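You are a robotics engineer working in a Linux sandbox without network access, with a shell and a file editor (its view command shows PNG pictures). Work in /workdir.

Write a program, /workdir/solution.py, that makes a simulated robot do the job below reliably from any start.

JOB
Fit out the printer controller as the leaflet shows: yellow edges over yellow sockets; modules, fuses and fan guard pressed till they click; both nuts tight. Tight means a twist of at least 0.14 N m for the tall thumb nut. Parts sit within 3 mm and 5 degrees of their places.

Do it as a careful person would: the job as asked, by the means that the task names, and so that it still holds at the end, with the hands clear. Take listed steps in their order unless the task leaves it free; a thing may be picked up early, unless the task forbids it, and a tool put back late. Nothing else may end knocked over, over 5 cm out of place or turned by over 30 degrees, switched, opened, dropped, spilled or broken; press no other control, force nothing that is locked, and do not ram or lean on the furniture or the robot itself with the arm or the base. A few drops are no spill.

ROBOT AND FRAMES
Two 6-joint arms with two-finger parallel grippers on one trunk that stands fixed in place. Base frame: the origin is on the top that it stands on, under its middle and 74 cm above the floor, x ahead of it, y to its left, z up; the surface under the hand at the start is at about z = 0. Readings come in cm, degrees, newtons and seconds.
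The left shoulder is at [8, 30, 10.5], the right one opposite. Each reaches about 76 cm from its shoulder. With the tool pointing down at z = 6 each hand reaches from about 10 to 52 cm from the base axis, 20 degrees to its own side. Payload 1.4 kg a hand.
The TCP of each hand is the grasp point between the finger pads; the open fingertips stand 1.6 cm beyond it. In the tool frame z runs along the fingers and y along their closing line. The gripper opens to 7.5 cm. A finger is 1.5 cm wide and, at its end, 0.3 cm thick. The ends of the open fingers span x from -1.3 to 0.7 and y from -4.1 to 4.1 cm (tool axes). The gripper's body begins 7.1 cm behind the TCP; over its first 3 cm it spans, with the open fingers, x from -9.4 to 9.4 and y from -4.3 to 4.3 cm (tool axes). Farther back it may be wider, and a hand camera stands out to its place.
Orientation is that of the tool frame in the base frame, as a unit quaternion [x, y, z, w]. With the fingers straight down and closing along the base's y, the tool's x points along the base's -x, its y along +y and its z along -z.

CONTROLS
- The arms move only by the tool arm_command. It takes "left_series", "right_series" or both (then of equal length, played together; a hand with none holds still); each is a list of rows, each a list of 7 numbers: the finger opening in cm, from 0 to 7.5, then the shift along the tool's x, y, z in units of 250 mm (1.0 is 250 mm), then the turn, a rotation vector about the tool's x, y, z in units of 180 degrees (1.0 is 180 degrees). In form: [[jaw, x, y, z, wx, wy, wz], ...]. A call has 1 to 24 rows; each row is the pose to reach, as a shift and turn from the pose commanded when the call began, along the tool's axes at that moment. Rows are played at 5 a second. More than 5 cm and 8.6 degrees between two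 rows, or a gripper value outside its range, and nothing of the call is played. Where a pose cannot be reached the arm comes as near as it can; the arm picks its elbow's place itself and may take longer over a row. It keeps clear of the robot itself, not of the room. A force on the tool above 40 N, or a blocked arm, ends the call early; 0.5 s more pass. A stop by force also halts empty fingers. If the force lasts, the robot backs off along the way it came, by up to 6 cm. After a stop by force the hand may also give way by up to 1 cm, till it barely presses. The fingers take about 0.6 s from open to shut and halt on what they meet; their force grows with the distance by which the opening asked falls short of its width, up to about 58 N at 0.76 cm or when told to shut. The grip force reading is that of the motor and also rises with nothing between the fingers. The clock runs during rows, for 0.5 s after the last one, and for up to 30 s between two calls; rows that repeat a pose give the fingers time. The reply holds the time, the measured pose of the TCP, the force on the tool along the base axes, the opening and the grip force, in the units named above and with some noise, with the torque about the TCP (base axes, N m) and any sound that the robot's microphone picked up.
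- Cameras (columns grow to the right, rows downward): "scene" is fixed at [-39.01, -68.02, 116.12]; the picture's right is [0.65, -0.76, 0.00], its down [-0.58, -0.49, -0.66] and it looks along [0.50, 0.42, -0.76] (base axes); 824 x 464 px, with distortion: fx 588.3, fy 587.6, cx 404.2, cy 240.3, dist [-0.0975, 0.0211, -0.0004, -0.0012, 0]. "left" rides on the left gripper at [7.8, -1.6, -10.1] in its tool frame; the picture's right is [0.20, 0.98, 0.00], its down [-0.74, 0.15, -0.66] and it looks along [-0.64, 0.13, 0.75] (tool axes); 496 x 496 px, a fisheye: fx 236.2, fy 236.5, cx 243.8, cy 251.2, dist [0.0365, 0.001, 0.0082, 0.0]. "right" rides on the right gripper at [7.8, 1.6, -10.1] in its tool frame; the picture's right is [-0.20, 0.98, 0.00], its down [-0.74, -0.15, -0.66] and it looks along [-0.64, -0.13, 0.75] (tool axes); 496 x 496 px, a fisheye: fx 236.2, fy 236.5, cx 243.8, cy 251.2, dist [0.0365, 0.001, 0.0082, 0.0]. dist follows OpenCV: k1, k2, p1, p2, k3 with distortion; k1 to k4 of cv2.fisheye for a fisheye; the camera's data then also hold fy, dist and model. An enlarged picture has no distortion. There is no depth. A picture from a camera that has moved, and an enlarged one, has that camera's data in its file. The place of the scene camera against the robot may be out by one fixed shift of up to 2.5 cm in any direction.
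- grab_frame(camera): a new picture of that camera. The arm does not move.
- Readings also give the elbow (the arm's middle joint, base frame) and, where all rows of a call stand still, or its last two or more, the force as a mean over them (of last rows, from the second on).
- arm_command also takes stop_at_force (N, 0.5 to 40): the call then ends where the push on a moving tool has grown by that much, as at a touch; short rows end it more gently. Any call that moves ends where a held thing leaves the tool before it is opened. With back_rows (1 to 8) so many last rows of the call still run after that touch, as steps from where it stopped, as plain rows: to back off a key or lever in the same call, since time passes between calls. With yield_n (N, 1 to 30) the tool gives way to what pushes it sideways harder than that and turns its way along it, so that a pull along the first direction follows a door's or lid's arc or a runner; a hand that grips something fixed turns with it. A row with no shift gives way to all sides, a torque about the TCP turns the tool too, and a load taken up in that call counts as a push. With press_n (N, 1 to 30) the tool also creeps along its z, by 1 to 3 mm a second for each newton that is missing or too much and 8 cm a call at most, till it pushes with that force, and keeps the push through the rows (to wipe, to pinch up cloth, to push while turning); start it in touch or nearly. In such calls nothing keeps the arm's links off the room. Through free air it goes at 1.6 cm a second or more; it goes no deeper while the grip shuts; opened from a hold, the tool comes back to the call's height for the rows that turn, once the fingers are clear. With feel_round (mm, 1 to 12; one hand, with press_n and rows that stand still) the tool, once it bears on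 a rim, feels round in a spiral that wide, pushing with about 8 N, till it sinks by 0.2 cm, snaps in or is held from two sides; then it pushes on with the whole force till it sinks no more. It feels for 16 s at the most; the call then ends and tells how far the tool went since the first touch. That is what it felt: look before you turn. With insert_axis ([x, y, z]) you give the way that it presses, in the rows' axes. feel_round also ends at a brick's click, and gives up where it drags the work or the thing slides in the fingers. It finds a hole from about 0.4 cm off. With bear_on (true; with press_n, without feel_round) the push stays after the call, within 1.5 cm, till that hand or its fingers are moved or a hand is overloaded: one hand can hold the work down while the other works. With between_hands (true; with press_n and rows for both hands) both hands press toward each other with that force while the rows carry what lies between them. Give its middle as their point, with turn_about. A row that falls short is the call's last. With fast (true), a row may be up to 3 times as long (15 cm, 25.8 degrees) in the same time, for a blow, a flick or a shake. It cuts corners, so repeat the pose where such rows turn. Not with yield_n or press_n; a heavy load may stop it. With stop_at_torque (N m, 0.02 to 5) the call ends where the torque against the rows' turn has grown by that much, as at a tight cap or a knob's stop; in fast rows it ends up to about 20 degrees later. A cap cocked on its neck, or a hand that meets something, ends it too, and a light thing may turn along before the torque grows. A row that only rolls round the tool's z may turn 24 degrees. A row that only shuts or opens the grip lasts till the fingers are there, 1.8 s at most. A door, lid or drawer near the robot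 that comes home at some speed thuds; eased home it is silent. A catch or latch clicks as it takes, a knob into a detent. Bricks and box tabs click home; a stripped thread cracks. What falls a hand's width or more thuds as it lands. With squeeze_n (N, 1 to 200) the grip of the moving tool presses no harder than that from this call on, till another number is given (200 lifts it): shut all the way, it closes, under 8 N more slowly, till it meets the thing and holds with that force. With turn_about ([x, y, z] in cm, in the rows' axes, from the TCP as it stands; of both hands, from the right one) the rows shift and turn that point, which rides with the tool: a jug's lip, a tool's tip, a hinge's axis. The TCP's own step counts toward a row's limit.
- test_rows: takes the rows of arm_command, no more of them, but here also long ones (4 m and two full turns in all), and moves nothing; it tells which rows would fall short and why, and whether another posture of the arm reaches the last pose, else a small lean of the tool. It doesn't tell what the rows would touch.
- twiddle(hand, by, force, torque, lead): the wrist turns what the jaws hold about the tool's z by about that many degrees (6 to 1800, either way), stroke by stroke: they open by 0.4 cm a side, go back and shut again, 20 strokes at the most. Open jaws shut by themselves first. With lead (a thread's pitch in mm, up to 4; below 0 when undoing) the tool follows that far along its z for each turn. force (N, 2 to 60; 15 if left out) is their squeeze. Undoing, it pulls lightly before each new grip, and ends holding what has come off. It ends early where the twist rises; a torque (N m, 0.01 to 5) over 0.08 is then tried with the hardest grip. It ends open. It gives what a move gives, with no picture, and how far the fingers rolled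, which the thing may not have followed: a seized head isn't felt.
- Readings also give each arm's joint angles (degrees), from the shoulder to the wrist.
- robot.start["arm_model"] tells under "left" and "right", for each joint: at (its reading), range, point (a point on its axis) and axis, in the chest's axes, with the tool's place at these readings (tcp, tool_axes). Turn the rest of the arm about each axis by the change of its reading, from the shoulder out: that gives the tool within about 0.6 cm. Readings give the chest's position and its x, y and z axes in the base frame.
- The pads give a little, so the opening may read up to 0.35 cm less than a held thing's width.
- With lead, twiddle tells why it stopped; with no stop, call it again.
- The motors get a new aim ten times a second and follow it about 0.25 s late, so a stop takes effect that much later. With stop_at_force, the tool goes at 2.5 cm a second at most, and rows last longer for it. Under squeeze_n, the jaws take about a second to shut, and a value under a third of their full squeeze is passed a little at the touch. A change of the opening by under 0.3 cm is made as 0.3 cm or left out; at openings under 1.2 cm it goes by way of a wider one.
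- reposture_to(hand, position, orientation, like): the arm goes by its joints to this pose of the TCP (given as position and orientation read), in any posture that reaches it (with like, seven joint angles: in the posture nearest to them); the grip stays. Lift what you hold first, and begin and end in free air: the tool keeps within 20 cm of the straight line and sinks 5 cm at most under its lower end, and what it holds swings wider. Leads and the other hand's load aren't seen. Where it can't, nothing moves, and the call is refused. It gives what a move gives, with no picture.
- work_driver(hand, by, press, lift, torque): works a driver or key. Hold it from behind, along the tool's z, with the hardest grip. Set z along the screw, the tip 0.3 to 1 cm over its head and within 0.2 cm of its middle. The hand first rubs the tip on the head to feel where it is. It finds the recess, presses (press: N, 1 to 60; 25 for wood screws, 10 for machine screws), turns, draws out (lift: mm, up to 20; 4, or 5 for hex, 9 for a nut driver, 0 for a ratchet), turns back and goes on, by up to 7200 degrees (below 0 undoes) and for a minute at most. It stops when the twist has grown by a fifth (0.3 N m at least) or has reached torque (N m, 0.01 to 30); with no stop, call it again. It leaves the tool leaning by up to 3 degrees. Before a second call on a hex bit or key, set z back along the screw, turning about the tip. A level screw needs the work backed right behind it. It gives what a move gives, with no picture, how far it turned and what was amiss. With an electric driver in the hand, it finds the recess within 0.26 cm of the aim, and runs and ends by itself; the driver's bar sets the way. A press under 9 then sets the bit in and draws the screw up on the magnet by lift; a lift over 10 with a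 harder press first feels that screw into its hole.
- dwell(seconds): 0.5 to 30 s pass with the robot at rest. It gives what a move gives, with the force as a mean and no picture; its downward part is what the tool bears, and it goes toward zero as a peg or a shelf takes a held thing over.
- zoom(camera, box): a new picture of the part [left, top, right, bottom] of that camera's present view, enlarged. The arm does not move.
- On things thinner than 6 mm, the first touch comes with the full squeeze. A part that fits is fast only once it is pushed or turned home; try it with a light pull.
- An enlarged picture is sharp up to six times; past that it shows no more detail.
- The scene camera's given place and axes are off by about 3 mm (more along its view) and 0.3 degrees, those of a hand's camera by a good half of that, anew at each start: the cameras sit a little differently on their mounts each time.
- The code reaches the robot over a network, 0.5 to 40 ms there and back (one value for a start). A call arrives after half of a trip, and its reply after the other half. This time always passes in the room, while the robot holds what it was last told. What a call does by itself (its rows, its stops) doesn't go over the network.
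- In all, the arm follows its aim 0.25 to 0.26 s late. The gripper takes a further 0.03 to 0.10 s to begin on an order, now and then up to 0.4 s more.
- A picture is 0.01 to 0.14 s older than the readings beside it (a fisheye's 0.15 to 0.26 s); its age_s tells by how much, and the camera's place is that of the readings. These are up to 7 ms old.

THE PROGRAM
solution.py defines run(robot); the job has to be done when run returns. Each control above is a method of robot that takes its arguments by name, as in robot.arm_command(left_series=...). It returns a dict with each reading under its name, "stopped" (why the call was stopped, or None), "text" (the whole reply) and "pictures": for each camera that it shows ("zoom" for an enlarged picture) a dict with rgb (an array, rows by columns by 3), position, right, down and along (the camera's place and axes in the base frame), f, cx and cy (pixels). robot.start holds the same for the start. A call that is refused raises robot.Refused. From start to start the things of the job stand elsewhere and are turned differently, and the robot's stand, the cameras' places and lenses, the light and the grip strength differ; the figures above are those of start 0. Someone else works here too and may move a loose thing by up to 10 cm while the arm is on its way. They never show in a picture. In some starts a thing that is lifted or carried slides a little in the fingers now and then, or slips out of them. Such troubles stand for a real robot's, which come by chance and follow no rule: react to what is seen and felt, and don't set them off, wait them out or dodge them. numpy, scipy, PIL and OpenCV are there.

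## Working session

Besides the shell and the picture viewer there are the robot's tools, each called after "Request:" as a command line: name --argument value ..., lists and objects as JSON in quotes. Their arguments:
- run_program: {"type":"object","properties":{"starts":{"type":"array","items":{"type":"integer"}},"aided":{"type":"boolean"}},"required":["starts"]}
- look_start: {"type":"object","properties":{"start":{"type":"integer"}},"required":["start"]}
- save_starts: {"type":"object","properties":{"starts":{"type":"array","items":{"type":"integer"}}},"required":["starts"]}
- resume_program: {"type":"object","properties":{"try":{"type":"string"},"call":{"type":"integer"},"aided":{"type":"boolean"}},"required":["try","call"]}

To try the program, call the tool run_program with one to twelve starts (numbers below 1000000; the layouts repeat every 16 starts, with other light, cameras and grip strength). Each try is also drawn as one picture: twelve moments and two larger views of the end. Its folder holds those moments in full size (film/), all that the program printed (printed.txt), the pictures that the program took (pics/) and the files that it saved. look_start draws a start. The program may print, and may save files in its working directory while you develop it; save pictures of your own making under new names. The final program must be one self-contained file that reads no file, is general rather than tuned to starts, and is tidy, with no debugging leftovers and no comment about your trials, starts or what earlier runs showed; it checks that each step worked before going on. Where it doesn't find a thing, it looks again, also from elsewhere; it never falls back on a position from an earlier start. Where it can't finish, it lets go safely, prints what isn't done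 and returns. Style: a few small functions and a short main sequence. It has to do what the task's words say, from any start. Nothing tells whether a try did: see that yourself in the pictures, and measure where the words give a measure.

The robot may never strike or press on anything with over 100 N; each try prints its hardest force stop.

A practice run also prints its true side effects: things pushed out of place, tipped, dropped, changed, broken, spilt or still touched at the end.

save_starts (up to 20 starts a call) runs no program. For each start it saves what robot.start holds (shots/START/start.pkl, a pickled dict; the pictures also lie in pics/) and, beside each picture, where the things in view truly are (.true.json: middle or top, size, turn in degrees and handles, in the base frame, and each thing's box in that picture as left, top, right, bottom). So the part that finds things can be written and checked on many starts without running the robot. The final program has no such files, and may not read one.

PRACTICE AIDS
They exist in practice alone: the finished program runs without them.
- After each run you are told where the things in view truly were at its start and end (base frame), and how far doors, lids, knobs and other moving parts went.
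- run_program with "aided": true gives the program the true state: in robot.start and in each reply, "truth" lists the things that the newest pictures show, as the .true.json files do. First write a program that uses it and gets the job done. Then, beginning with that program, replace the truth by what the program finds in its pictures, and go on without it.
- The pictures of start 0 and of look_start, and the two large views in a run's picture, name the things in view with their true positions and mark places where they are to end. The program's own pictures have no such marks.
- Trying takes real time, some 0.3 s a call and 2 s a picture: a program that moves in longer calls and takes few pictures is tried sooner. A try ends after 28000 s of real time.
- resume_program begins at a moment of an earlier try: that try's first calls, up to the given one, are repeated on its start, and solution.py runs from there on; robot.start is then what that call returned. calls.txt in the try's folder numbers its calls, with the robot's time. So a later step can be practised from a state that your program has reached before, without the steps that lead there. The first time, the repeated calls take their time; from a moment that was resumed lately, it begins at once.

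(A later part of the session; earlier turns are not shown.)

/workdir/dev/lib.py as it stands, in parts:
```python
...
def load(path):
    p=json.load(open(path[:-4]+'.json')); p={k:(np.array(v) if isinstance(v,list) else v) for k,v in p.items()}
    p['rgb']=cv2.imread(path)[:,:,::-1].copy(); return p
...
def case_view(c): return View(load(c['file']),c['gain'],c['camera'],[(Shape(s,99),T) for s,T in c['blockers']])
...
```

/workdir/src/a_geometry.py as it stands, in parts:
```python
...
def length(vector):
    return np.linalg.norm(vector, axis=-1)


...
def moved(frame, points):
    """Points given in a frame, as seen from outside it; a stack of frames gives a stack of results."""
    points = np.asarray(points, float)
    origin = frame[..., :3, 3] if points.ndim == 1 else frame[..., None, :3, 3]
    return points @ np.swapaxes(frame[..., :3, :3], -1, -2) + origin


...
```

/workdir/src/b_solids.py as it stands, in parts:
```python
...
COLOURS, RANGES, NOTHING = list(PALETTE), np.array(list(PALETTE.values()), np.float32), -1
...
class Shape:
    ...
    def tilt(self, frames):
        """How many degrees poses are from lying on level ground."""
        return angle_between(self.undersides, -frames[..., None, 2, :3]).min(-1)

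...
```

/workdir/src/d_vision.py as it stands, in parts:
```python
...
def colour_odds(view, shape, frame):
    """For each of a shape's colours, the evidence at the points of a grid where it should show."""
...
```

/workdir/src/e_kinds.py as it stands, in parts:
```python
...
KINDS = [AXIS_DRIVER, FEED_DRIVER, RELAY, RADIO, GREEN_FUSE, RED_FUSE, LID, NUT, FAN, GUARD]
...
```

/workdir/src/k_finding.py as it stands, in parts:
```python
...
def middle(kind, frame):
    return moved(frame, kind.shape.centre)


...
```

```bash
cd /workdir; cat src/g_arm.py src/m_handling.py
```

```text
# ---------------------------------------------------------------- an arm with its hand and camera

TIP, WIDEST, EMPTY, DOWN = 1.6, 7.5, 0.12, turn(Y, 180)
ROW_UNITS = np.repeat([25, np.pi], 3)
LAG = np.array([0.15, 0.22, 0.12, 0.42, 0.4, 0.48])  # degrees that friction keeps each joint behind its command
FINGER = [(-5.6, -7.0, 0.62, 0.39, 2.59), (-0.97, -2.8, 0.57, 0.07, 0.74), (TIP, -0.58, 0.58, 0.0, 0.3)]  # z, x range, y range


class Setback(Exception):
    """Something went otherwise than planned, and the step has to be taken up again."""


class Missing(Exception):
    """Something that the job needs isn't there."""


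class NoWay(Setback):
    """A move can't be made, and so it wasn't begun."""


@functools.cache
def fingers(gap, spacing=0.5):
    solids = []
    for side in (1, -1):
        rings = [box((x0 + x1) / 2, side * (gap + y0 + y1) / 2, x1 - x0, y1 - y0, z, z, "dark")[0] for z, x0, x1, y0, y1 in FINGER]
        solids += [(low, high, "dark") for low, high in itertools.pairwise(rings)]
    return Shape(solids, spacing)


@functools.cache
def finger_points(gap):
    """Points along the fingers' edges, as spheres of no radius."""
    shape = fingers(gap, 0.7)
    points = np.unique(np.concatenate([shape.corners, shape.points]).round(2), axis=0)
    return np.pad(points[(points[:, 2] > -2.5) | (np.arange(len(points)) % 3 == 0) | (points[:, 0] < -6.9)], ((0, 0), (0, 1)))


def palm(camera):
    """Lines with a radius that enclose the hand behind its fingers, in the tool's frame."""
    lines = [((-4.4, 0, -16), (-4.4, 0, -10), 4), ((-7.3, -3, -7.8), (-7.3, 3, -7.8), 2.4), ((-1.5, -3, -7.8), (-1.5, 3, -7.8), 2.4),
             ((1, 0, -12), camera - 2 * Z, 1.6), (camera, camera + (1, 0, -2), 2.3)]
    return [(np.array(start), np.array(end), radius) for start, end, radius in lines]


def beads(start, end, radius):
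    """Spheres along a line, as rows of centre and radius."""
    return np.linspace((*start, radius), (*end, radius), int(length(end - start) / radius) + 2)


def camera_of(picture):
    return frame_along(picture["along"], picture["right"], picture["position"])


def gain_of(picture):
    """The factors that give the mat its usual colour."""
    rgb = picture["rgb"].reshape(-1, 3) / 255
    mat = rgb[(rgb[:, 2] > 1.3 * rgb[:, 0]) & (rgb[:, 2] > 0.1)]
    return MAT / np.median(mat, 0) if len(mat) > 500 else np.ones(3)


class Arm:
    """Its joints are off their readings by offsets, and its base by a shift; every pose here is meant to be a true one."""

    def __init__(self, robot, side):
        self.robot, self.side, self.other = robot, side, None
        self.chain = Chain(robot.start["arm_model"][side], np.round(robot.start["chest position"], 1))
        picture = robot.start["pictures"][side]
        self.gain, self.offsets, self.shift = gain_of(picture), np.zeros(6), np.zeros(3)
        self.mount = self.stated_mount = inverse(self.chain.rest_tool) @ camera_of(picture)
        self.lens = View(picture, self.gain, np.eye(4))
        self.read(robot.start)
        self.opening, self.load, self.held = WIDEST, None, None
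        self.lead, self.clicked = np.zeros(6), False
        self.limbs, self.sightings = self.measure_limbs(), []
        self.palm_spheres = np.concatenate([beads(*line) for line in palm(self.mount[:3, 3])])
        self.palm_solids = [bar(*line) for line in palm(self.mount[:3, 3])]

    def measure_limbs(self):
        """Lines with a radius that enclose the links behind the hand: (link, start, end, radius) in the rest posture."""
        base, shoulder, elbow, pitch, yaw, _ = self.chain.points
        return [(0, base * (1, 1, 0), shoulder, 5), (1, shoulder, elbow, 4.5), (2, elbow + 3 * Z, pitch, 5.5), (3, pitch, yaw, 4),
                (4, yaw, self.chain.wrist, 4)]

    def hand_spheres(self, opening):
        return np.concatenate([self.palm_spheres, finger_points(round(opening, 1))])

    def hand_solids(self, opening):
        return self.palm_solids + fingers(round(opening, 1)).solids

    def read(self, reply):
        axes = Rotation.from_quat(reply[f"{self.side}_orientation"]).as_matrix()
        self.reading, self.gap = pose(reply[f"{self.side}_position"], axes), reply[f"{self.side}_finger_gap"]
        self.motors = self.motors_for(self.reading, np.array(reply[f"{self.side}_joint angles"])[JOINTS])
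        self.force = np.array(reply[f"{self.side}_contact_force"])

    def motors_for(self, reading, roughly):
        motors = self.chain.solve(reading)
        return motors if abs(motors - roughly).max() < 2 else roughly

    @property
    def tool(self):
        return self.tool_at(self.motors)

    def motions(self, motors):
        return [pose(self.shift) @ motion for motion in self.chain.motions(motors + self.offsets)]

    def tool_at(self, motors):
        return self.motions(motors)[-1] @ self.chain.rest_tool

    def solve(self, tool):
        return self.chain.solve(pose(-self.shift) @ tool) - self.offsets

    def slack(self, tool):
        """Degrees that the joints have to spare at a pose, a nearly straight elbow counting as a limit."""
        motors = self.solve(tool)
        return np.minimum(self.chain.slack(motors), np.nan_to_num(motors[..., 2], nan=-180) - 12)

    def spheres(self, motors, opening=None):
        """Centres and radii that cover the moving links, the hand and its load (or the bare hand, at an opening)."""
        motions = self.motions(motors)
        groups = [(motions[link], beads(*line)) for link, *line in self.limbs[1:]]
        groups.append((motions[-1] @ self.chain.rest_tool, self.hand_spheres(opening or self.width)))
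        if self.load and not opening:
            points = self.load.shape.points[:: len(self.load.shape.points) // 60]
            groups.append((groups[-1][0] @ self.held, np.pad(points, ((0, 0), (0, 1)))))
        return (np.concatenate([moved(frame, spheres[:, :3]) for frame, spheres in groups], -2),
                np.concatenate([spheres[:, 3] for _, spheres in groups]))

    @property
    def width(self):
        return self.gap if self.load else self.opening

    def link_solids(self, motors):
        motions = self.motions(motors)
        return [bar(*moved(motions[link], [start, end]), radius) for link, start, end, radius in self.limbs]

    def bare_solids(self):
        return self.link_solids(self.motors) + placed(self.tool, self.hand_solids(self.width))

    def solids(self):
        return self.bare_solids() + (placed(self.part, [self.load.shape.bounds]) if self.load else [])

    @property
    def part(self):
        """The pose of the load."""
        return self.tool @ self.held

    def call(self, control, **arguments):
        try:
            reply = getattr(self.robot, control)(**arguments)
        except self.robot.Refused as refusal:
            raise NoWay(str(refusal)) from None
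        self.read(reply)
        self.other.read(reply)
        self.clicked |= any(sound in reply["text"].partition("heard:")[2] for sound in ("snap", "click"))
        return reply

    def command(self, rows, **options):
        """Plays some rows; gives the reason if they were stopped."""
        reply = self.call("arm_command", **{f"{self.side}_series": [[self.opening, *row] for row in rows]}, **options)
        if self.load and self.gap < EMPTY:
            raise Setback("a part has slipped out")
        return reply["stopped"]

    def play(self, postures, **options):
        """Takes the motors through some postures. At the end each is led on by as much as friction holds it back,
        and the arm comes to rest."""
        reached = self.motors
        for posture in postures:
            reached = posture - np.clip(posture - reached, -LAG, LAG)
        aim = postures[-1] + LAG * np.clip((postures[-1] - reached) / 0.15, -1, 1)
        readings, base = self.chain.tool(np.array([*postures] + [aim] * 5)), self.chain.tool(self.motors + self.lead)
        for chunk in np.array_split(readings, len(readings) // 23 + 1):
            stopped = self.command((to_twist(inverse(base) @ chunk) / ROW_UNITS).tolist(), **options)
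            base, self.lead = chunk[-1], np.clip(aim - self.motors, -LAG - 0.05, LAG + 0.05) * (not stopped)
            if stopped:
                raise Setback(stopped)

    def steps(self, corners, step=4.3):
        """Postures along straight joint moves, as far apart as two rows may be."""
        fine = np.concatenate([np.linspace(start, end, 60) for start, end in itertools.pairwise(corners)])
        distances, angles = apart(self.chain.tool(fine[:-1]), self.chain.tool(fine[1:]))
        progress = np.r_[0, np.cumsum(np.maximum(distances / step, angles / 7.2))]
        marks = np.linspace(0, progress[-1], int(progress[-1]) + 2)[1:]
        return np.column_stack([np.interp(marks, progress, joint) for joint in fine.T])

    def line(self, start, end):
        """Postures for a straight move of the tool, or None if it can't be made."""
        tools = np.array([between(start, end, share) for share in np.linspace(0, 1, 6)[1:]])
        return list(self.solve(tools)) if self.chain.slack(self.solve(tools)).min() > 0.5 else None

    def slide(self, tool, step=2.5, **options):
        line = self.line(self.tool, tool)
        if line is None:
            raise NoWay("the arm can't make a move")
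        self.play(self.steps([self.motors, *line], step), **options)

    def settle(self, tool, within=0.1, tries=3, point=TIP * Z, step=1.0):
        """Slides to a pose, and again while friction leaves a point of the tool short of it."""
        for _ in range(tries):
            self.slide(tool, step)
            if length(moved(self.tool, point) - moved(tool, point)) < within:
                break

    def back_off(self, distance):
        """Draws the hand back along its fingers, or as much of the way as it can."""
        for share in (1, 0.7, 0.4):
            with contextlib.suppress(NoWay):
                return self.slide(self.tool @ pose(-share * distance * Z))

    def grip(self, opening):
        self.opening = float(np.clip(opening, 0, WIDEST))
        self.command([[0] * 6] * 2)

    def press(self, way, force, rows=6, **options):
        """Presses in a direction of the base frame."""
        self.command([[0] * 6] * rows, press_n=force, insert_axis=(way @ self.tool[:3, :3]).tolist(), **options)

    def view(self, picture):
        """The picture with the camera's true pose, and both arms as blockers."""
        self.motors = self.motors_for(camera_of(picture) @ inverse(self.stated_mount), self.motors)
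        own = fingers(round(self.gap, 1)).solids + [box(-4, 0, 10, 11, -20, -5.4, "dark")]
        arms = Shape(self.other.bare_solids() + self.link_solids(self.motors)[:2], 99)
        return View(picture, self.gain, self.tool @ self.mount, [(Shape(own, 99), self.tool), (arms, np.eye(4))])

    def wide_view(self):
        return self.view(self.robot.grab_frame(camera=self.side)["pictures"][self.side])

    def close_view(self, point, radius):
        local, size = moved(inverse(self.tool @ self.mount), point), len(self.lens.rgb)
        half = np.clip(self.lens.focal * np.arctan(radius / length(local)), size / 12, size / 2.5)
        middle = np.clip(self.lens.project(local), half, size - half)
        box_ = [int(edge) for edge in (*(middle - half), *(middle + half))]
        return self.view(self.robot.zoom(camera=self.side, box=box_)["pictures"]["zoom"])

    def find_fingers(self):
        """Corrects the camera's mount by where the fingers show."""
        view = self.close_view(moved(self.tool, -Z), 6)
        view.blockers = []
        seen = fit(view, fingers(round(self.gap, 2), 0.1), self.tool, 0.3, (0.15, 0.01))
        if seen.share > 0.15 and apart(seen.frame, self.tool)[0] < 0.5:
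            self.mount = inverse(seen.frame) @ view.camera
# ---------------------------------------------------------------- picking up, passing on and laying down

def squared(kind, held):
    """How a part sits between the fingers once they have turned it square and pushed it to their middle."""
    closing = held[1, :3]
    face = np.eye(3)[abs(closing).argmax()] * np.sign(closing)
    face = held[:3, :3] @ (unit(closing * (1, 1, 0)) if kind is NUT and not face[2] else face)
    centre = middle(kind, held)
    return pose(-centre[1] * Y) @ turn_onto(face, Y, centre) @ held


def let_go(arm, spare=SPARE):
    arm.load = None
    arm.grip(arm.gap + 0.3 + 2 * spare)


def look_in_hand(bench, arm):
    """Finds out how the load sits between the fingers, if need be before another background. What is edge-on between
    them can't be judged from there, and what can't be seen is taken to be as it was."""
    kind = arm.load
    for _ in range(3 * (arm.gap > 0.6)):
        view = arm.close_view(middle(kind, arm.part), 1.2 * kind.shape.radius + 0.6)
        try:
            arm.held = inverse(arm.tool) @ follow(view, kind, tilted(kind, arm.part, arm.tool[:3, 1], 14, 2), 0.7)
            return
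        except Setback:
            tools = bench.viewpoints(arm, arm.tool[:3, 3] * (1, 1, 0), (24, 36))
            bench.go_to_best(arm, tools, abs(bench.effort(arm, tools) - 1.5))


def close_in(arm, kind, frame, aim, locate):
    """Brings the open fingers about a part, looking at it on the way. Aim gives the tool's pose for the part's, and
    locate gives the part's pose from a picture and a guess."""
    for back in (1.8, 1.8, 1.8, 0):
        view = arm.close_view(middle(kind, frame), 1.2 * kind.shape.radius + 1.5)
        before, frame = frame, locate(view, frame)
        if apart(before, frame)[1] > 35:
            raise Setback("a part lies otherwise than it seemed")
        tool = aim(frame)
        if length((moved(inverse(tool), moved(arm.tool, TIP * Z)))[:2]) < 0.25 and apart(arm.tool, tool)[0] < 2.4 or not back:
            break
        arm.slide(tool @ pose(-back * Z))
    free = arm.force
    for _ in range(2):
        arm.slide(tool, 1.0)
        if (free - arm.force) @ tool[:3, 2] > 8:
            arm.press(tool[:3, 2], 1, 4)
            break
        if apart(arm.tool, tool)[0] < 0.12:
            break
    return frame


def take_hold(arm, kind, frame, width, aim, locate):
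    """Closes in on a part and shuts the fingers on it. Where that fails the hand is open and drawn back."""
    opening = arm.opening
    try:
        frame = close_in(arm, kind, frame, aim, locate)
        arm.grip(0)
        if not max(width - 0.7, EMPTY) < arm.gap < width + 0.9:
            raise Setback("the fingers didn't meet a part")
    except Setback:
        arm.grip(opening)
        arm.back_off(4)
        raise
    arm.load, arm.held = kind, squared(kind, inverse(arm.tool) @ frame)


def pick_up(bench, kind, options):
    """Finds a part and lifts it with the arm and grasp that serve best. That grasp then counts as a little worse."""
    arm, frame = find(bench, kind)
    choices = [(each, picking_grasps(bench, each, kind, frame, options[each])) for each in bench.arms]
    arm, grasps = min(choices, key=lambda choice: choice[1].costs.min(initial=np.inf) - 0.5 * (choice[0] is arm))
    if not len(grasps.costs):
        raise Setback("a part lies out of reach")
    grasp = grasps[:1]
    options[arm] = options[arm].plus(3.0 * (apart(options[arm].frames, grasp.frames[0])[1] < 15))

    def aim(seen):
        return picking_pose(bench, kind, seen, grasp)[0]

    def locate(view, guess):
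        return grounded(bench, kind, view.eye, follow(view, kind, tilted(kind, guess, Z, 12, 1), 1.5, True))

    bench.make_room(arm, aim(frame))
    arm.opening = min(grasp.widths[0] + 2 * SPARE, WIDEST)
    bench.travel(arm, aim(frame) @ pose(-3 * Z))
    take_hold(arm, kind, frame, grasp.widths[0], aim, locate)
    bench.chart.clear(middle(kind, arm.part), kind.shape.radius + 1.2)
    bench.forget(middle(kind, arm.part))
    arm.slide(pose(3 * Z) @ arm.tool)
    return arm


def meeting_places(bench, giver, takes, count=8000):
    """Poses of a held part in mid-air, with the number of a grasp for the other hand, the handiest first."""
    taker = giver.other
    frames = pose(bench.random.uniform((16, -24, 9), (44, 24, 20), (count, 3)), Rotation.random(count, rng=bench.random).as_matrix())
    frames = frames[giver.slack(frames @ inverse(giver.held)) > 8]
    gives, tools = frames @ inverse(giver.held), frames[:, None] @ takes.frames
    slack = np.minimum(taker.slack(tools), taker.slack(tools @ pose(-5 * Z)))
    slack = np.minimum(slack, np.minimum(giver.slack(gives), giver.slack(gives @ pose(-5 * Z)))[:, None])
    over_board = np.maximum(16 - length(frames[:, :2, 3] - bench.board[:2, 3]), 0)
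    costs = takes.costs + barred(slack > 7) + 30 / np.maximum(slack, 1) + (frames[:, 2, 3] / 5 + over_board / 5 + bench.effort(giver, gives) / 2)[:, None]
    for number, k in zip(*np.unravel_index(np.argsort(costs, axis=None)[: min(np.isfinite(costs).sum(), 150)], costs.shape)):
        giving, taking = giver.solve(gives[number]), taker.solve(tools[number, k] @ pose(np.outer((0, -5), Z)))
        fixed = bench.fixtures(CRUISE - 1)
        if (bench.gaps(giver, giving, fixed + taker.link_solids(taking[0])) > 1 and not bench.folded(giver, giving)
                and bench.gaps(taker, taking, fixed + giver.link_solids(giving), 3).min() > 1 and not bench.folded(taker, taking).any()):
            yield frames[number], k


def hand_over(bench, giver, place):
    """Passes the load to the other hand, in a grasp to fit it with; False where there is none."""
    kind, taker = giver.load, giver.other
    takes = fitting_grasps(bench, taker, kind, place)
    takes = takes.plus(passing_costs(giver, kind, inverse(giver.held), giver.gap + 0.15, takes) + bench.random.uniform(0, 0.5, len(takes.costs)))[:8]
    frame, k = next(meeting_places(bench, giver, takes), (None, None))
    if frame is None:
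        return False

    def locate(view, guess):
        """The giver knows better how the part is turned, and about as well how far away it is."""
        seen = follow(view, kind, tilted(kind, guess, giver.tool[:3, 1], 12, 1), 1.2)
        ray, shift = unit(middle(kind, seen) - view.eye), middle(kind, seen) - middle(kind, giver.part)
        attitude = between(giver.part, seen, 0.3 if apart(giver.part, seen)[1] < 35 else 1)
        return pose(middle(kind, seen) - middle(kind, attitude) - ray * (shift @ ray - np.clip(0.5 * shift @ ray, -0.2, 0.2))) @ attitude

    bench.make_room(giver, frame @ inverse(giver.held))
    bench.travel(giver, frame @ inverse(giver.held))
    look_in_hand(bench, giver)
    taker.opening = takes.widths[k] + 2 * SPARE
    bench.travel(taker, giver.part @ takes.frames[k] @ pose(-4.5 * Z))
    take_hold(taker, kind, giver.part, takes.widths[k], lambda seen: seen @ takes.frames[k], locate)
    let_go(giver, 0.4)
    giver.back_off(5)
    return True


def lay_down(bench, arm, options, count=900):
    """Lays the load on open ground, in a place and a way from which it can be picked better."""
    kind, room = arm.load, bench.chart.room()
    points = bench.random.uniform((14, -52, 0), (47, 52, 0), (20 * count, 3))
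    points = points[np.argsort(-np.minimum(bench.chart.at(room, points), kind.shape.radius + 3), kind="stable")[:count]]
    attitudes_ = inverse(frame_along(np.array([Z, X, -X, Y, -Y]), (0.6, 0.5, 0.4)))
    attitude = attitudes_[(attitudes_ @ inverse(arm.held))[:, 2, 2].argmin()]
    frames = pose(points) @ turn(Z, bench.random.uniform(0, 360, count)) @ attitude @ pose(-kind.shape.centre)
    frames = pose(-moved(frames, kind.shape.corners)[..., 2].min(-1)[:, None] * Z) @ frames
    costs = strain(bench, arm, frames @ inverse(arm.held))
    frames, costs = frames[np.isfinite(costs)], costs[np.isfinite(costs)]
    further = []
    for each in bench.arms:
        grasps = options[each][angle_between((attitude @ options[each].frames)[:, :3, 2], -Z) < 42][:24]
        further.append((grasps.costs + picking_costs(bench, each, kind, frames, grasps)[0]).min(-1, initial=2 * SHIFTING))
    costs += np.min(further, 0) + bench.effort(arm, frames @ inverse(arm.held)) / 2 + 3 * np.maximum(
        kind.shape.radius + 3 - bench.chart.at(room, middle(kind, frames)), 0)
    tools = frames @ inverse(arm.held)
    costs += barred(bench.gaps(arm, arm.solve(tools), bench.fixtures(-1)) > 0.5) + barred(~bench.folded(arm, arm.solve(tools)))
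    if not np.isfinite(costs).any():
        raise Setback("there is nowhere to lay a part")
    bench.make_room(arm, tools[costs.argmin()])
    bench.travel(arm, pose(1.8 * Z) @ tools[costs.argmin()])
    arm.press(-Z, 2, 12)
    bench.note(np.r_[middle(kind, arm.part)[:2], 0.6], kind)
    let_go(arm)
    arm.back_off(3)


def fetch(bench, kind, place, options):
    """Ends with an arm that holds a part so that it can fit it; gives that arm and the pose for the part."""
    for _ in range(7):
        arm = next((arm for arm in bench.arms if arm.load), None) or pick_up(bench, kind, options)
        look_in_hand(bench, arm)
        costs, goals = fitting_costs(bench, arm, kind, place, gathered([(inverse(arm.held), arm.gap + 0.15, 0)]))
        if np.isfinite(costs[0]):
            return arm, goals[0]
        if not hand_over(bench, arm, place):
            lay_down(bench, arm, options)
    raise Setback("a part can't be taken the right way")
```

```bash
cd /workdir; cat src/n_fitting.py src/o_main.py; cat dev/lib.py
```

```text
# ---------------------------------------------------------------- fitting a part

TIGHT, STROKE = 0.26, 100  # the twist that a nut is given (N m); how far the wrist rolls to either side for it (degrees)


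class Fitting:
    """One arm fits its load to a goal on the board, and the other watches from the side. Poses that are sighted are
    in the fitting arm's own reckoning."""

    def __init__(self, bench, arm, goal):
        self.bench, self.arm, self.kind, self.watching = bench, arm, arm.load, False
        self.place, self.goal, self.part = inverse(bench.board) @ goal, goal, arm.part

    @property
    def miss(self):
        """How far the part is beside its goal and above it, and by how many degrees it is turned from it."""
        shift, axis = (inverse(self.goal) @ self.part)[:3, 3], self.part[:3, 2]
        return length(shift[:2]), shift[2], angle_between(axis, self.goal[:3, 2]) if self.kind is NUT else apart(self.part, self.goal)[1]

    def post_watcher(self):
        bench, arm, watcher = self.bench, self.arm, self.arm.other
        entering = self.goal @ pose(self.kind.entry * Z)
        centre, tool = middle(self.kind, entering), entering @ inverse(arm.held)
        tools = bench.viewpoints(watcher, centre, np.add((19, 36), self.kind.shape.radius), 1.0, 8000)
        tools = tools[bench.gaps(watcher, watcher.solve(tools), arm.solids()) > 4.5]
        rays = (tools @ watcher.mount)[:, :3, 3] - centre
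        costs = bench.effort(watcher, tools) / 2 + length(rays) / 4 + abs(angle_between(rays, (tool @ arm.mount)[:3, 3] - centre) - 85) / 7
        faces = 1 / self.kind.shape.sizes
        costs -= 8 * abs(unit(rays) @ entering[:3, :3]) @ unit(faces)
        best = np.argsort(costs)[:80]
        obstacles = Shape(placed(tool, arm.hand_solids(arm.gap)) + arm.link_solids(arm.motors) + placed(bench.board, board_shape(bench).solids), 99)
        hidden = np.array([hidden_share(obstacles, centre + ray, self.kind, entering) for ray in rays[best]])
        with contextlib.suppress(NoWay):
            bench.go_to_best(watcher, tools[best], costs[best] + 20 * hidden)
            self.watching = True

    def board_view(self, arm, part):
        """A close picture of the goal, and where it shows the board; from then on the board counts as being in the way."""
        kind, shape, radius = self.kind, board_shape(self.bench), self.kind.shape.radius + 1.8
        view = arm.close_view((middle(kind, part) + self.goal[:3, 3] + kind.entry * Z) / 2, radius)
        view.blockers.append((kind.shape, part))
        seen = track(view, shape, [self.bench.board], 0.7, self.place[:3, 3] + 0.6 * Z, radius, (0.5, 0.4))
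        view.blockers[-1] = (shape, seen.frame @ pose(-0.03 * Z))
        return view, seen

    def sight(self):
        """Finds the part and its goal in close pictures from both hands, and gives those."""
        arm, kind = self.arm, self.kind
        part = arm.part if arm.load else self.part
        view, board = self.board_view(arm, part)
        if board.share < SEEN:
            raise Setback("a part's place can't be made out")
        views = [view]
        if self.watching:
            side, board_too = self.board_view(arm.other, part)
            if board_too.share > SEEN:
                side.camera, side.blockers[-1] = board.frame @ inverse(board_too.frame) @ side.camera, view.blockers[-1]
                views.append(side)
        seen = fit(view, kind.shape, part, 0.12, (0.2, 3), views[1:])
        if seen.share < SURE or views[1:]:
            seen = max([seen, *triangulated(kind, tilted(kind, part, arm.tool[:3, 1], 12, 2), views)], key=lambda sighting: sighting.weight)
        if seen.share < SEEN:
            raise Setback("a part is out of sight")
        part = like(kind, seen.frame, part)
        self.goal, self.part, arm.held = board.frame @ self.place, part, inverse(arm.tool) @ part
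        return views

    def check_way_round(self, views):
        if self.kind.ways_round == 1:
            turned = self.part @ turn(Z, 180, self.kind.shape.centre * (0, 1, 0))
            if sum(colour_odds(view, self.kind.shape, turned).sum() - colour_odds(view, self.kind.shape, self.part).sum() for view in views) > 20:
                self.arm.held = inverse(self.arm.tool) @ turned
                raise Setback("its yellow edge is on the wrong side")

    def move_to(self, height):
        self.arm.settle(self.goal @ pose(height * Z) @ inverse(self.arm.held), 0.07, 3, self.arm.held[:3, 3])

    def line_up(self):
        """Brings the part to just over its place."""
        for count in range(8):
            self.check_way_round(self.sight())
            beside, above, turned = self.miss
            if turned > 25:
                raise Setback("the part has turned in the fingers")
            if beside < 0.08 + 0.01 * count and above < self.kind.entry + 0.55 and turned < 1.5 + 0.3 * count:
                break
            self.move_to(self.kind.entry + 0.3)

    def press_home(self):
        """Lets the part down into its place and, if it has gone in there, presses it home. Gives whether it is home."""
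        arm, clicks, down = self.arm, self.kind.clicks, -self.goal[:3, 2]
        arm.clicked = False
        arm.press(down, 4, 6 if self.kind.entry < 1 else 12)
        self.sight()
        if self.miss[0] > 0.24:
            return False
        if self.miss[1] > self.kind.seating:
            arm.press(down, 15 if clicks else 8, feel_round=2)
        for force in (16, 28):
            if clicks and not arm.clicked:
                arm.press(down, force)
        arm.press(down, 1, 8)
        self.sight()
        return self.miss[0] < 0.24 and (arm.clicked if clicks else self.miss[1] < self.kind.seating)

    def screw_down(self):
        """Turns a nut stroke by stroke, till its twist rises."""
        arm = self.arm
        self.bench.park(arm.other)
        self.watching = False
        for _ in range(14):
            count = int((STROKE - arm.chain.roll(arm.motors)) / 10)
            rows = [[0, 0, 0, 0, 0, 10 * (k + 1) / 180] for k in range(count)]
            stopped = arm.command(rows, press_n=3, stop_at_torque=TIGHT, turn_about=(middle(NUT, arm.held) * (1, 1, 0)).tolist())
            arm.press(-Z, 1, 4)
            self.sight()
            if self.miss[0] > 0.3 or self.miss[2] > 10:
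                raise Setback("the nut hasn't taken")
            if stopped:
                return
            self.shift_grip()
        raise Setback("the nut doesn't come tight")

    def shift_grip(self):
        """Opens the fingers, rolls them back about the nut and shuts them again."""
        arm = self.arm
        nut = self.goal @ pose(max(self.miss[1], 0) * Z)
        let_go(arm, 0.35)
        tools = nut @ top_grasps(NUT).frames[0] @ turns(72)
        tool = tools[np.nan_to_num(abs(arm.chain.roll(arm.solve(tools)) + STROKE), nan=360).argmin()]
        arm.play(arm.steps([arm.motors, arm.solve(tool)]))
        arm.settle(tool, 0.1, 1)
        arm.grip(0)
        arm.load, arm.held = NUT, squared(NUT, inverse(arm.tool) @ nut)

    def carry_out(self):
        bench, arm, kind = self.bench, self.arm, self.kind
        bench.make_room(arm, self.goal @ inverse(arm.held))
        bench.travel(arm, self.goal @ pose((kind.entry + 1.8) * Z) @ inverse(arm.held))
        self.post_watcher()
        for _ in range(4):
            self.line_up()
            if self.press_home():
                break
            arm.slide(pose((kind.entry + 1.0 - self.miss[1]) * Z) @ arm.tool)
        else:
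            raise Setback("it doesn't go in")
        if kind is NUT:
            self.screw_down()
        let_go(arm, 0.25)
        arm.back_off(3)
        bench.note(middle(kind, self.part) - (kind.lying_height - 0.6) * Z, kind)
        self.sight()
        if self.miss[0] > 0.25 or self.miss[1] > 0.25 or self.miss[2] > 5:
            raise Setback("it hasn't stayed in its place")
        bench.forget(middle(kind, self.part))


def triangulated(kind, guesses, views):
    """Sightings in all views together. Each starts from what one view shows, at the distance that the other shows."""
    frames = [track(view, kind.shape, guesses, 0.8, leeway=(0.3, 5)).frame for view in views]
    for frame, view, other_frame, other in zip(frames, views, frames[::-1], views[::-1]):
        ray, crossing = unit(middle(kind, frame) - view.eye), unit(middle(kind, other_frame) - other.eye)
        across = ray - crossing * (ray @ crossing)
        further = (middle(kind, other_frame) - middle(kind, frame)) @ across / (across @ across + 1e-3)
        yield fit(views[0], kind.shape, pose(further * ray) @ frame, 0.1, (0.3, 3), views[1:])
# ---------------------------------------------------------------- the job

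def note_losses(bench):
    """A part that has slipped out is to be looked for under the hand that had it."""
    for arm in bench.arms:
        if arm.load:
            try:
                arm.grip(0)
            except Setback:
                bench.note(np.r_[middle(arm.load, arm.part)[:2], 0.6], arm.load)
                arm.load = None


def persist(bench, action, tries):
    """Does something, and takes it up again after each setback."""
    for _ in range(tries - 1):
        try:
            return action()
        except Setback:
            note_losses(bench)
    return action()


def do_step(bench, kind, place):
    options = {arm: useful_grasps(bench, arm, kind, place) for arm in bench.arms}
    persist(bench, lambda: Fitting(bench, *fetch(bench, kind, place, options)).carry_out(), 10)
    bench.fitted.append((kind, place))


def clear_hands(bench):
    """Lays down what is still held, and takes both hands away from the work."""
    note_losses(bench)
    for arm in bench.arms:
        with contextlib.suppress(Setback):
            if arm.load:
                persist(bench, lambda: arm.load and lay_down(bench, arm, {each: top_grasps(arm.load) for each in bench.arms}), 3)
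            persist(bench, lambda: bench.park(arm), 3)


def run(robot):
    bench = Bench(robot)
    try:
        first_look(bench, robot.start["pictures"])
        persist(bench, lambda: get_bearings(bench), 3)
        for kind, place in STEPS:
            do_step(bench, kind, place)
    except (Setback, Missing) as trouble:
        print(f"Stopped, as {trouble}. Not fitted:", ", ".join(kind.name for kind, _ in STEPS[len(bench.fitted):]))
    clear_hands(bench)
import glob,os,sys,pickle,time,json
for _f in sorted(glob.glob('/workdir/src/*.py')): exec(compile(open(_f).read(),_f,'exec'))
np.set_printoptions(precision=3,suppress=True,linewidth=200)
def shot(s): return pickle.load(open(f'/workdir/shots/{s}/start.pkl','rb'))
def truth(s):
    out=[]
    for c in ('scene','left','right'):
        for t in json.load(open(f'/workdir/shots/{s}/pics/000_{c}.true.json'))['things']:
            if not any(t['name']==o['name'] and t['centre']==o['centre'] for o in out): out.append(t)
    return out
def load(path):
    p=json.load(open(path[:-4]+'.json')); p={k:(np.array(v) if isinstance(v,list) else v) for k,v in p.items()}
    p['rgb']=cv2.imread(path)[:,:,::-1].copy(); return p
def show(ims,name='m',cols=None):
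    cols=cols or len(ims); H=max(i.shape[0] for i in ims); W=max(i.shape[1] for i in ims)
    ims=[np.pad(i,((0,H-i.shape[0]+2),(0,W-i.shape[1]+2),(0,0))) for i in ims]; ims+=[ims[0]*0]*(-len(ims)%cols)
    cv2.imwrite(f'/workdir/pics/{name}.png',np.vstack([np.hstack(ims[i:i+cols]) for i in range(0,len(ims),cols)])[:,:,::-1])
def plot(x,ys,title='',size=(300,220),line=False):
    im=np.full((size[1],size[0],3),255,np.uint8); x=np.asarray(x,float); ys=np.atleast_2d(np.asarray(ys,float))
    x0,x1,y0,y1=x.min(),x.max(),np.nanmin(ys),np.nanmax(ys); f=lambda a,b:(int(10+(a-x0)/(x1-x0+1e-9)*(size[0]-20)),int(size[1]-10-(b-y0)/(y1-y0+1e-9)*(size[1]-35)))
    cv2.line(im,f(x0,0),f(x1,0),(180,)*3); cv2.line(im,f(0,y0),f(0,y1),(180,)*3)
    for y,c in zip(ys,[(200,0,0),(0,0,200),(0,150,0),(0,0,0),(200,120,0),(160,0,160)]):
        for i,(a,b) in enumerate(zip(x,y)):
            if np.isfinite(b):
                cv2.circle(im,f(a,b),2,c,-1)
                if line and i: cv2.line(im,f(x[i-1],y[i-1]),f(a,b),c)
    cv2.putText(im,'%s x %.2f..%.2f y %.2f..%.2f'%(title,x0,x1,y0,y1),(2,12),0,.38,(0,0,0)); return im
def view_of(p,gain=1.,blockers=()):
    if isinstance(p,str): p=load(p)
    return View(p,gain,frame_along(p['along'],p['right'],p['position']),blockers)
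def draw(v,items,size=None,crop=None):
    im=(255*np.clip(v.rgb,0,1)**.7).astype(np.uint8)
    for (sh,T),c in zip(items,[(255,0,255),(0,255,255),(255,255,0),(0,255,0)]*9):
        for u in np.round(v.pixels(moved(T,Outline(v,sh,T,3000).points))).astype(int): im[u[1],u[0]]=c; im[u[1]+1,u[0]]=(255,255,255)
    if crop:
        sh,T=items[0]; C=moved(T,sh.centre); r=int(min(400,crop*sh.radius*v.focal/length(C-v.eye))); c=np.clip(v.pixels(C),0,495).astype(int)+r
        im=np.pad(im,((r,r),(r,r),(0,0)))[c[1]-r:c[1]+r,c[0]-r:c[0]+r]
    return cv2.resize(im,(size,size),interpolation=cv2.INTER_AREA) if size else im
def label(im,t): im=im.copy(); cv2.putText(im,t,(2,11),0,.38,(0,0,0),3); cv2.putText(im,t,(2,11),0,.38,(255,255,255)); return im
exec(compile(open('/workdir/dev/hook.py').read().split("_init=View.__init__")[0],'hook','exec'))
exec(compile('class Pk'+open('/workdir/dev/hook.py').read().split("class Pk")[1],'hook','exec'))
np.set_printoptions(precision=2,suppress=True,linewidth=200)
def run_dir(r): return r if '/' in r else '/workdir/runs/'+r
def bench_of(r,name='bench.pkl'): return load_bench(run_dir(r)+'/'+name,None)
def cases(r):
    out=[]
    with open(run_dir(r)+'/cases.pkl','rb') as f:
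        while True:
            try: out.append(pickle.load(f))
            except EOFError: return out
def case_view(c): return View(load(c['file']),c['gain'],c['camera'],[(Shape(s,99),T) for s,T in c['blockers']])
def case_shape(c):
    n=c['shape']
    return Shape(n,.15) if not isinstance(n,str) else BOARD if n=='board' else LEAFLET if n=='leaflet' else next(k.shape for k in KINDS if k.name==n)
def chart_image(ch): return (255*np.clip(ch.rgb*np.where(ch.ignored[...,None],.45,1),0,1)**.7).astype(np.uint8)[::-1,::-1].copy()
def chart_px(ch,p): c=(np.asarray(p)[:2]-ch.points[0,0,:2])/CHART_CELL; return int(ch.quality.shape[1]-1-c[1]),int(ch.quality.shape[0]-1-c[0])

def plan_bench(s):
    b=load_bench('/workdir/dev/benches/%d.pkl'%s,None); b.chart.mark(b.board,b.leaflet); b.notes=[]
    for a in b.arms: a.palm_spheres=np.concatenate([beads(*l) for l in palm(a.mount[:3,3])]); a.palm_solids=[bar(*l) for l in palm(a.mount[:3,3])]
    return b
```

```bash
cd /workdir/dev; export OMP_NUM_THREADS=1 OPENBLAS_NUM_THREADS=1; cat ../src/c_models.py | head -30; grep -n "RANGES\|BACKGROUND\|COLOURS" ../src/a_geometry.py ../src/b_solids.py | head; cat > i2.py <<'EOF'
from lib import *
R=pickle.load(open('ident.pkl','rb')); K={k.name:k for k in KINDS}; out=[]
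for run,c,want,true,res in R:
    v=case_view(c); row=[]
    for name,T,share,count in res:
        k=K[name]; o=colour_odds(v,k.shape,T)
        cen=middle(k,T); low=moved(T,k.shape.corners)[:,2].min()
        row.append(dict(name=name,share=share,count=count,odds={COLOURS[col]:(len(x),float(x.mean()) if len(x) else 0) for col,x in zip(np.unique(k.shape.colours),o)},low=low,tilt=k.shape.tilt(T),dist=length(cen-v.eye),cen=cen,radius=k.shape.radius))
    out.append((run,c['call'],want,true,row))
pickle.dump(out,open('ident2.pkl','wb'))
for name in K:
    print(name)
    for lab in (True,False):
        E=[r for _,_,_,true,row in out for r in row if r['name']==name and (true==name)==lab and r['share']>.27]
        if not E: continue
        print('  ',lab,len(E),'share',np.percentile([r['share'] for r in E],[0,10,50,90,100]),' '.join('%s %s'%(col,np.percentile([r['odds'][col][1] for r in E if r['odds'][col][0]>12] or [9],[0,10,50,90])) for col in E[0]['odds'] if col!='hole'))
EOF
python i2.py
```

```text
# ---------------------------------------------------------------- the things of the job, to size
# A part's origin is under its middle, its z is the way that it is fitted up, and its yellow edge is at +y.

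PITCH, DECAL, QUADRANTS = 0.254, 0.002, list(itertools.product((1, -1), repeat=2))
PCB_TOP, SOCKET_TOP, SEATED, STUD_Y, FAN_HOLES = 1.34, 2.13, 1.53, 9.2, 1.6


def pin_rows(apart_by, yellow_pins, dark_pins):
    solids = []
    for y, count, colour in ((apart_by / 2, yellow_pins, "yellow"), (-apart_by / 2, dark_pins, "dark")):
        solids += [box((k - (count - 1) / 2) * PITCH, y, 0.066, 0.066, 0, 0.6, "yellow") for k in range(count)]
        solids.append(box(0, y, count * PITCH, 0.24, 0.6, 0.85, colour))
    return solids


def driver_solids(colour):
    fins = [box(0, 0.24 * k, 1.4, 0.1, 1.3, 2.3, colour) for k in range(-2, 3)]
    return pin_rows(1.27, 8, 8) + fins + [box(0, 0, 2.03, 1.51, 0.85, 1.0, "dark"), box(0, 0, 1.4, 1.07, 1.0, 1.3, colour),
                                          box(0, 0.65, 2.0, 0.19, 1.0, 1.1, "yellow")]


def relay_solids():
    return pin_rows(1.0, 6, 4) + [box(0, 0, 1.87, 1.56, 0.86, 2.35, "grey"), box(0, 0.68, 1.77, 0.22, 2.35, 2.38, "yellow")]


def radio_solids():
    return pin_rows(2.0, 7, 7) + [box(0.3, 0, 2.89, 2.39, 0.85, 0.99, "blue"), box(-0.06, 0, 1.54, 1.45, 0.99, 1.48, "light"),
                                  box(0, 1.09, 1.72, 0.215, 0.99, 1.08, "yellow")]


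../src/b_solids.py:19:COLOURS, RANGES, NOTHING = list(PALETTE), np.array(list(PALETTE.values()), np.float32), -1
../src/b_solids.py:20:BACKGROUND = np.array([dict(mat=1, wood=1, pink=1, dark=0.3, board=0.3, light=0.1).get(c, 0) for c in COLOURS], np.float32)
../src/b_solids.py:84:        self.colours = np.array([COLOURS.index(solid[2]) for solid in solids])
axis driver
   True 16 share [0.39 0.46 0.59 0.62 0.63] blue [3.11 3.15 3.35 3.43] yellow [-1.13  0.15  1.25  2.2 ] dark [-0.08  0.3   0.76  0.89]
   False 7 share [0.27 0.27 0.34 0.54 0.62] blue [-1.47 -0.45  2.39  3.3 ] yellow [-1.44 -1.25  0.82  1.71] dark [-1.33 -1.28 -0.14  0.67]
feed driver
   True 5 share [0.3  0.32 0.41 0.52 0.58] red [3.11 3.12 3.31 3.35] yellow [0.24 0.3  0.77 2.26] dark [0.2  0.35 0.59 0.8 ]
   False 3 share [0.3  0.36 0.59 0.61 0.62] red [3.21 3.23 3.32 3.46] yellow [-2.51 -1.88  0.64  1.3 ] dark [-1.05 -0.75  0.43  0.54]
relay
   True 18 share [0.33 0.35 0.54 0.61 0.66] yellow [-1.54 -0.01  1.15  2.24] dark [0.43 0.54 0.97 1.06] grey [0.09 0.61 0.95 1.53]
   False 34 share [0.27 0.28 0.35 0.52 0.6 ] yellow [-2.85 -2.33 -0.47  2.03] dark [-2.18 -0.52  0.95  1.14] grey [-1.07 -0.51  0.88  1.13]
radio
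   True 12 share [0.36 0.37 0.48 0.62 0.65] blue [1.79 2.06 2.23 2.41] yellow [1.52 1.87 2.61 3.07] dark [9. 9. 9. 9.] light [1.72 1.73 1.84 1.9 ]
   False 4 share [0.28 0.28 0.3  0.44 0.5 ] blue [-2.78 -2.71 -2.36  0.87] yellow [0.24 0.27 0.58 2.19] dark [-1.04 -0.95 -0.57  0.21] light [1.07 1.09 1.44 1.81]
green fuse
   True 6 share [0.47 0.53 0.6  0.71 0.72] green [1.97 2.36 2.8  2.9 ] light [1.76 1.81 1.97 2.05]
   False 4 share [0.49 0.49 0.51 0.57 0.6 ] green [1.2  1.31 2.02 2.54] light [2.01 2.02 2.04 2.06]
red fuse
   True 5 share [0.59 0.6  0.64 0.67 0.68] red [0.74 1.49 3.23 3.4 ] light [1.81 1.86 1.99 2.01]
   False 4 share [0.27 0.27 0.32 0.37 0.37] red [3.22 3.26 3.35 3.43] light [-0.25 -0.14  0.14  0.46]
lid
   True 1 share [0.85 0.85 0.85 0.85 0.85] teal [1.04 1.04 1.04 1.04] dark [0.95 0.95 0.95 0.95] light [2.04 2.04 2.04 2.04]
   False 4 share [0.84 0.84 0.84 0.88 0.89] teal [0.85 0.9  1.13 2.04] dark [1.   1.01 1.07 1.11] light [2.04 2.05 2.06 2.07]
thumb nut
   True 27 share [0.28 0.33 0.47 0.59 0.69] yellow [-0.96  0.85  1.11  1.69] dark [0.41 0.54 0.93 1.06]
   False 24 share [0.27 0.28 0.34 0.54 0.59] yellow [-3.46 -3.46 -1.92 -0.57] dark [-0.69  0.04  0.64  1.03]
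fan
   True 7 share [0.63 0.64 0.66 0.73 0.73] dark [0.1  0.12 0.26 0.44] light [2.03 2.06 2.07 2.07]
   False 9 share [0.28 0.28 0.3  0.5  0.59] dark [-1.   -0.63  0.13  1.06] light [-0.71 -0.71 -0.71 -0.71]
fan guard
   True 1 share [0.87 0.87 0.87 0.87 0.87] yellow [3.49 3.49 3.49 3.49]
```

```bash
cd /workdir/dev; export OMP_NUM_THREADS=1 OPENBLAS_NUM_THREADS=1; sed -n 1,22p ../src/b_solids.py; sed -n 76,132p ../src/b_solids.py; cat > i3.py <<'EOF'
from lib import *
D=pickle.load(open('ident2.pkl','rb')); R=pickle.load(open('ident.pkl','rb')); K={k.name:k for k in KINDS}
def ok(r): return r['share']>.3 and all(m>-.1 for c,(n,m) in r['odds'].items() if n>12 and c!='hole') and abs(r['low'])<2.2
ims=[]
for i,(run,call,want,true,row) in enumerate(D):
    P=[r for r in row if ok(r)]
    if len(P)>1 or (P and P[0]['name']!=true) or (not P and true in [r['name'] for r in row]):
        print(i,run[:3],run[9:],call,'want',want,'true',true,'|',' | '.join('%s %.2f %d z%.1f t%d %s'%(r['name'],r['share'],r['count'],r['low'],r['tilt'],' '.join('%s%.1f'%(c[:2],m) for c,(n,m) in r['odds'].items() if n>12)) for r in (P or [r for r in row if r['name']==true])),'' if P else 'REJ')
EOF
python i3.py
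```

```text
# ---------------------------------------------------------------- colours

MAT = np.array([66, 92, 119]) / 255
PALETTE = {  # ranges of hue, saturation and brightness, once a picture is balanced on the mat
    "blue": (218, 234, 0.55, 1.00, 0.10, 9.00),
    "red": (-2, 9, 0.50, 1.00, 0.12, 9.00),
    "green": (115, 138, 0.35, 1.00, 0.14, 9.00),
    "yellow": (39, 54, 0.55, 1.00, 0.12, 9.00),
    "teal": (165, 190, 0.45, 1.00, 0.07, 9.00),
    "dark": (-180, 180, 0.00, 0.22, 0.00, 0.27),
    "grey": (-180, 180, 0.00, 0.16, 0.08, 0.60),
    "light": (-180, 180, 0.00, 0.20, 0.22, 9.00),
    "board": (124, 145, 0.28, 0.62, 0.12, 0.60),
    "mat": (205, 214, 0.33, 0.52, 0.12, 0.80),
    "wood": (26, 35, 0.48, 0.72, 0.12, 1.00),
    "pink": (-15, -5, 0.30, 0.45, 0.25, 1.20),
    "hole": (-180, 180, 0.00, 1.00, 0.00, 9.00),
}
COLOURS, RANGES, NOTHING = list(PALETTE), np.array(list(PALETTE.values()), np.float32), -1
BACKGROUND = np.array([dict(mat=1, wood=1, pink=1, dark=0.3, board=0.3, light=0.1).get(c, 0) for c in COLOURS], np.float32)


            anchors += [*low, low[0], high[0]]
            corners += [*low, *high]
            for i, j in zip(range(n), np.roll(range(n), -1)):
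                edges += [(corner + i, corner + j, face + i, face + n),
                          (corner + n + i, corner + n + j, face + i, face + n + 1),
                          (corner + j, corner + n + j, face + i, face + j)]
        self.normals, self.corners, edges = np.array(normals), np.array(corners), np.array(edges)
        self.offsets = (self.normals * anchors).sum(1)
        self.colours = np.array([COLOURS.index(solid[2]) for solid in solids])
        self.centre = (self.corners.min(0) + self.corners.max(0)) / 2
        self.radius, self.sizes = length(self.corners - self.centre).max(), np.ptp(self.corners, axis=0)
        self.bounds = box(*self.centre[:2], *self.sizes[:2], self.corners[:, 2].min(), self.corners[:, 2].max(), "dark")
        counts = np.floor(length(self.corners[edges[:, 1]] - self.corners[edges[:, 0]]) / spacing + 0.7).astype(int)
        shares = np.concatenate([(np.arange(count) + 0.5) / max(count, 1) for count in counts])[:, None]
        start, end, *self.faces = np.repeat(edges, counts, axis=0).T
        along = self.corners[end] - self.corners[start]
        self.points, self.tangents = self.corners[start] + shares * along, unit(along)
        self.sharp = (self.normals[self.faces[0]] * self.normals[self.faces[1]]).sum(1) < 0.6

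    def cast(self, eye, rays):
        """For rays from one point: how many ray lengths away each hits, and the colour that it hits."""
        rays, normals = rays.T.astype(np.float32), self.normals.astype(np.float32)
        heights = (self.offsets - self.normals @ eye).astype(np.float32)[:, None]
        depth, colour = np.full(rays.shape[1], np.inf, np.float32), np.full(rays.shape[1], NOTHING)
        for span, paint in zip(self.spans, self.colours):
            slopes = normals[span] @ rays + np.float32(1e-12)
            steps = heights[span] / slopes
            enter, leave = np.where(slopes < 0, steps, -1e9).max(0), np.where(slopes > 0, steps, 1e9).min(0)
            hit = (enter > 0) & (enter <= leave) & (enter < depth)
            depth[hit], colour[hit] = enter[hit], paint
        return depth, colour

    def facing_edges(self, eye):
        """Indices of the edge points that make a line as seen from the eye, unless something hides them."""
        one, other = (self.normals @ eye > self.offsets)[np.array(self.faces)]
        return np.flatnonzero((one != other) | (one & other & self.sharp))

    def undersides(self):
        """The directions that can point down while the shape lies on level ground, and not on a narrow edge."""
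        planes = ConvexHull(self.corners).equations
        heights = -planes[:, :3] @ self.centre - planes[:, 3]
        feet = self.centre + planes[:, :3] * heights[:, None]
        return planes[((feet @ planes[:, :3].T + planes[:, 3]).max(1) < 0.03) & (heights < heights.min() + 1.05), :3]

    def tilt(self, frames):
        """How many degrees poses are from lying on level ground."""
        return angle_between(self.undersides, -frames[..., None, 2, :3]).min(-1)

    def laid_level(self, frame):
        downs = self.undersides @ frame[:3, :3].T
        return turn_onto(downs[downs[:, 2].argmin()], -Z, moved(frame, self.centre)) @ frame

    def clearance(self, points):
        """At least how far points lie outside the shape."""
        heights = self.normals @ points.reshape(-1, 3).T - self.offsets[:, None]
        return np.min([heights[span].max(0) for span in self.spans], 0).reshape(points.shape[:-1])
0 015 0 50 want relay true None | thumb nut 0.38 214 z-1.2 t4 ye1.5 da0.9 
1 015 0 54 want relay true relay | relay 0.41 353 z0.1 t6 ye-0.4 da0.9 gr1.2 REJ
10 015 0 87 want radio true None | relay 0.47 413 z0.4 t1 ye2.4 da0.9 gr0.8 
14 015 3 55 want lid true None | lid 0.84 1648 z-0.3 t0 te0.9 da1.0 li2.1 
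17 015 3 141 want thumb nut true thumb nut | thumb nut 0.28 254 z-0.9 t0 ye-1.0 da0.9 REJ
29 015 3 254 want thumb nut true radio | relay 0.37 216 z-1.1 t8 ye2.1 gr1.3 | radio 0.46 412 z0.0 t1 bl2.3 ye1.9 li1.8 
31 015 3 260 want thumb nut true None | fan 0.30 433 z0.6 t25 da1.0 ho0.0 
43 015 5 53 want lid true None | lid 0.84 1760 z-0.6 t1 te1.0 da1.0 li2.1 
46 019 3 180 want green fuse true None | green fuse 0.60 261 z-0.4 t4 gr2.4 li2.0 
47 019 3 193 want green fuse true None | green fuse 0.50 261 z-0.1 t2 gr2.6 li2.0 
56 019 3 249 want green fuse true None | green fuse 0.51 261 z-0.3 t1 gr1.6 li2.0 
65 019 3 304 want green fuse true None | green fuse 0.49 259 z-0.5 t2 gr1.2 li2.1 
73 020 0 53 want axis driver true axis driver | axis driver 0.39 796 z0.1 t9 bl3.1 ye-0.2 da0.8 REJ
74 020 0 73 want axis driver true None | axis driver 0.62 749 z0.0 t1 bl3.2 ye1.8 da0.6 
76 020 0 188 want axis driver true axis driver | axis driver 0.62 675 z0.0 t1 bl3.4 ye1.4 da0.9 | relay 0.60 319 z-2.0 t26 ye0.2 gr0.1 
77 020 0 258 want feed driver true feed driver | feed driver 0.43 715 z0.1 t12 re3.1 ye1.4 da0.7 | red fuse 0.37 267 z-0.8 t16 re3.3 li0.1 
81 020 0 329 want relay true relay | relay 0.02 466 z-0.9 t18 ye-1.7 da-3.5 gr-3.5 REJ
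89 020 0 406 want relay true None | fan 0.59 247 z-1.7 t59 da1.0 
98 020 0 688 want lid true None | lid 0.89 1584 z-0.4 t0 te2.4 da1.1 li2.0 
113 020 4 183 want axis driver true axis driver | axis driver 0.52 746 z0.7 t1 bl3.2 ye-1.1 da0.5 REJ
114 020 4 231 want feed driver true None | feed driver 0.59 795 z0.1 t4 re3.2 ye0.6 da0.4 
115 020 4 247 want feed driver true None | feed driver 0.62 807 z0.2 t1 re3.3 ye1.5 da0.6 | red fuse 0.35 267 z0.5 t32 re3.5 li0.2 
120 020 4 393 want relay true None | relay 0.52 425 z0.4 t0 ye1.5 da0.6 gr1.1 
121 020 4 397 want relay true None | fan 0.32 442 z-0.5 t10 da1.1 ho0.0 
137 020 4 476 want relay true fan | thumb nut 0.31 190 z-1.4 t5 da0.4 ho0.0 | fan 0.73 514 z-0.2 t0 da0.3 li2.1 ho0.0 
150 020 4 594 want radio true None | radio 0.50 322 z0.1 t1 bl2.2 ye2.8 li1.8 
155 020 5 136 want axis driver true axis driver | axis driver 0.05 824 z-1.8 t14 bl-2.4 ye-3.5 da-3.4 REJ
156 020 5 141 want axis driver true None | axis driver 0.49 777 z-0.0 t0 bl3.3 ye1.6 da0.8 
160 020 5 324 want feed driver true feed driver | feed driver 0.30 790 z-2.0 t3 re3.1 ye0.4 da0.9 REJ
169 020 5 487 want relay true relay | relay 0.36 335 z0.5 t2 ye-1.5 da1.0 gr0.8 REJ
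173 020 5 725 want lid true None | lid 0.85 1790 z-0.4 t0 te1.3 da1.1 li2.0 
175 020 5 815 want thumb nut true None | thumb nut 0.54 180 z-1.5 t28 da1.0 ho0.0 
176 020 5 822 want thumb nut true None | thumb nut 0.59 176 z-0.4 t21 da1.0 ho0.0 
177 020 5 829 want thumb nut true None | thumb nut 0.59 180 z-1.1 t29 da1.0 ho0.0 
178 020 5 836 want thumb nut true None | thumb nut 0.53 176 z-0.4 t22 da1.0 ho0.0 
```

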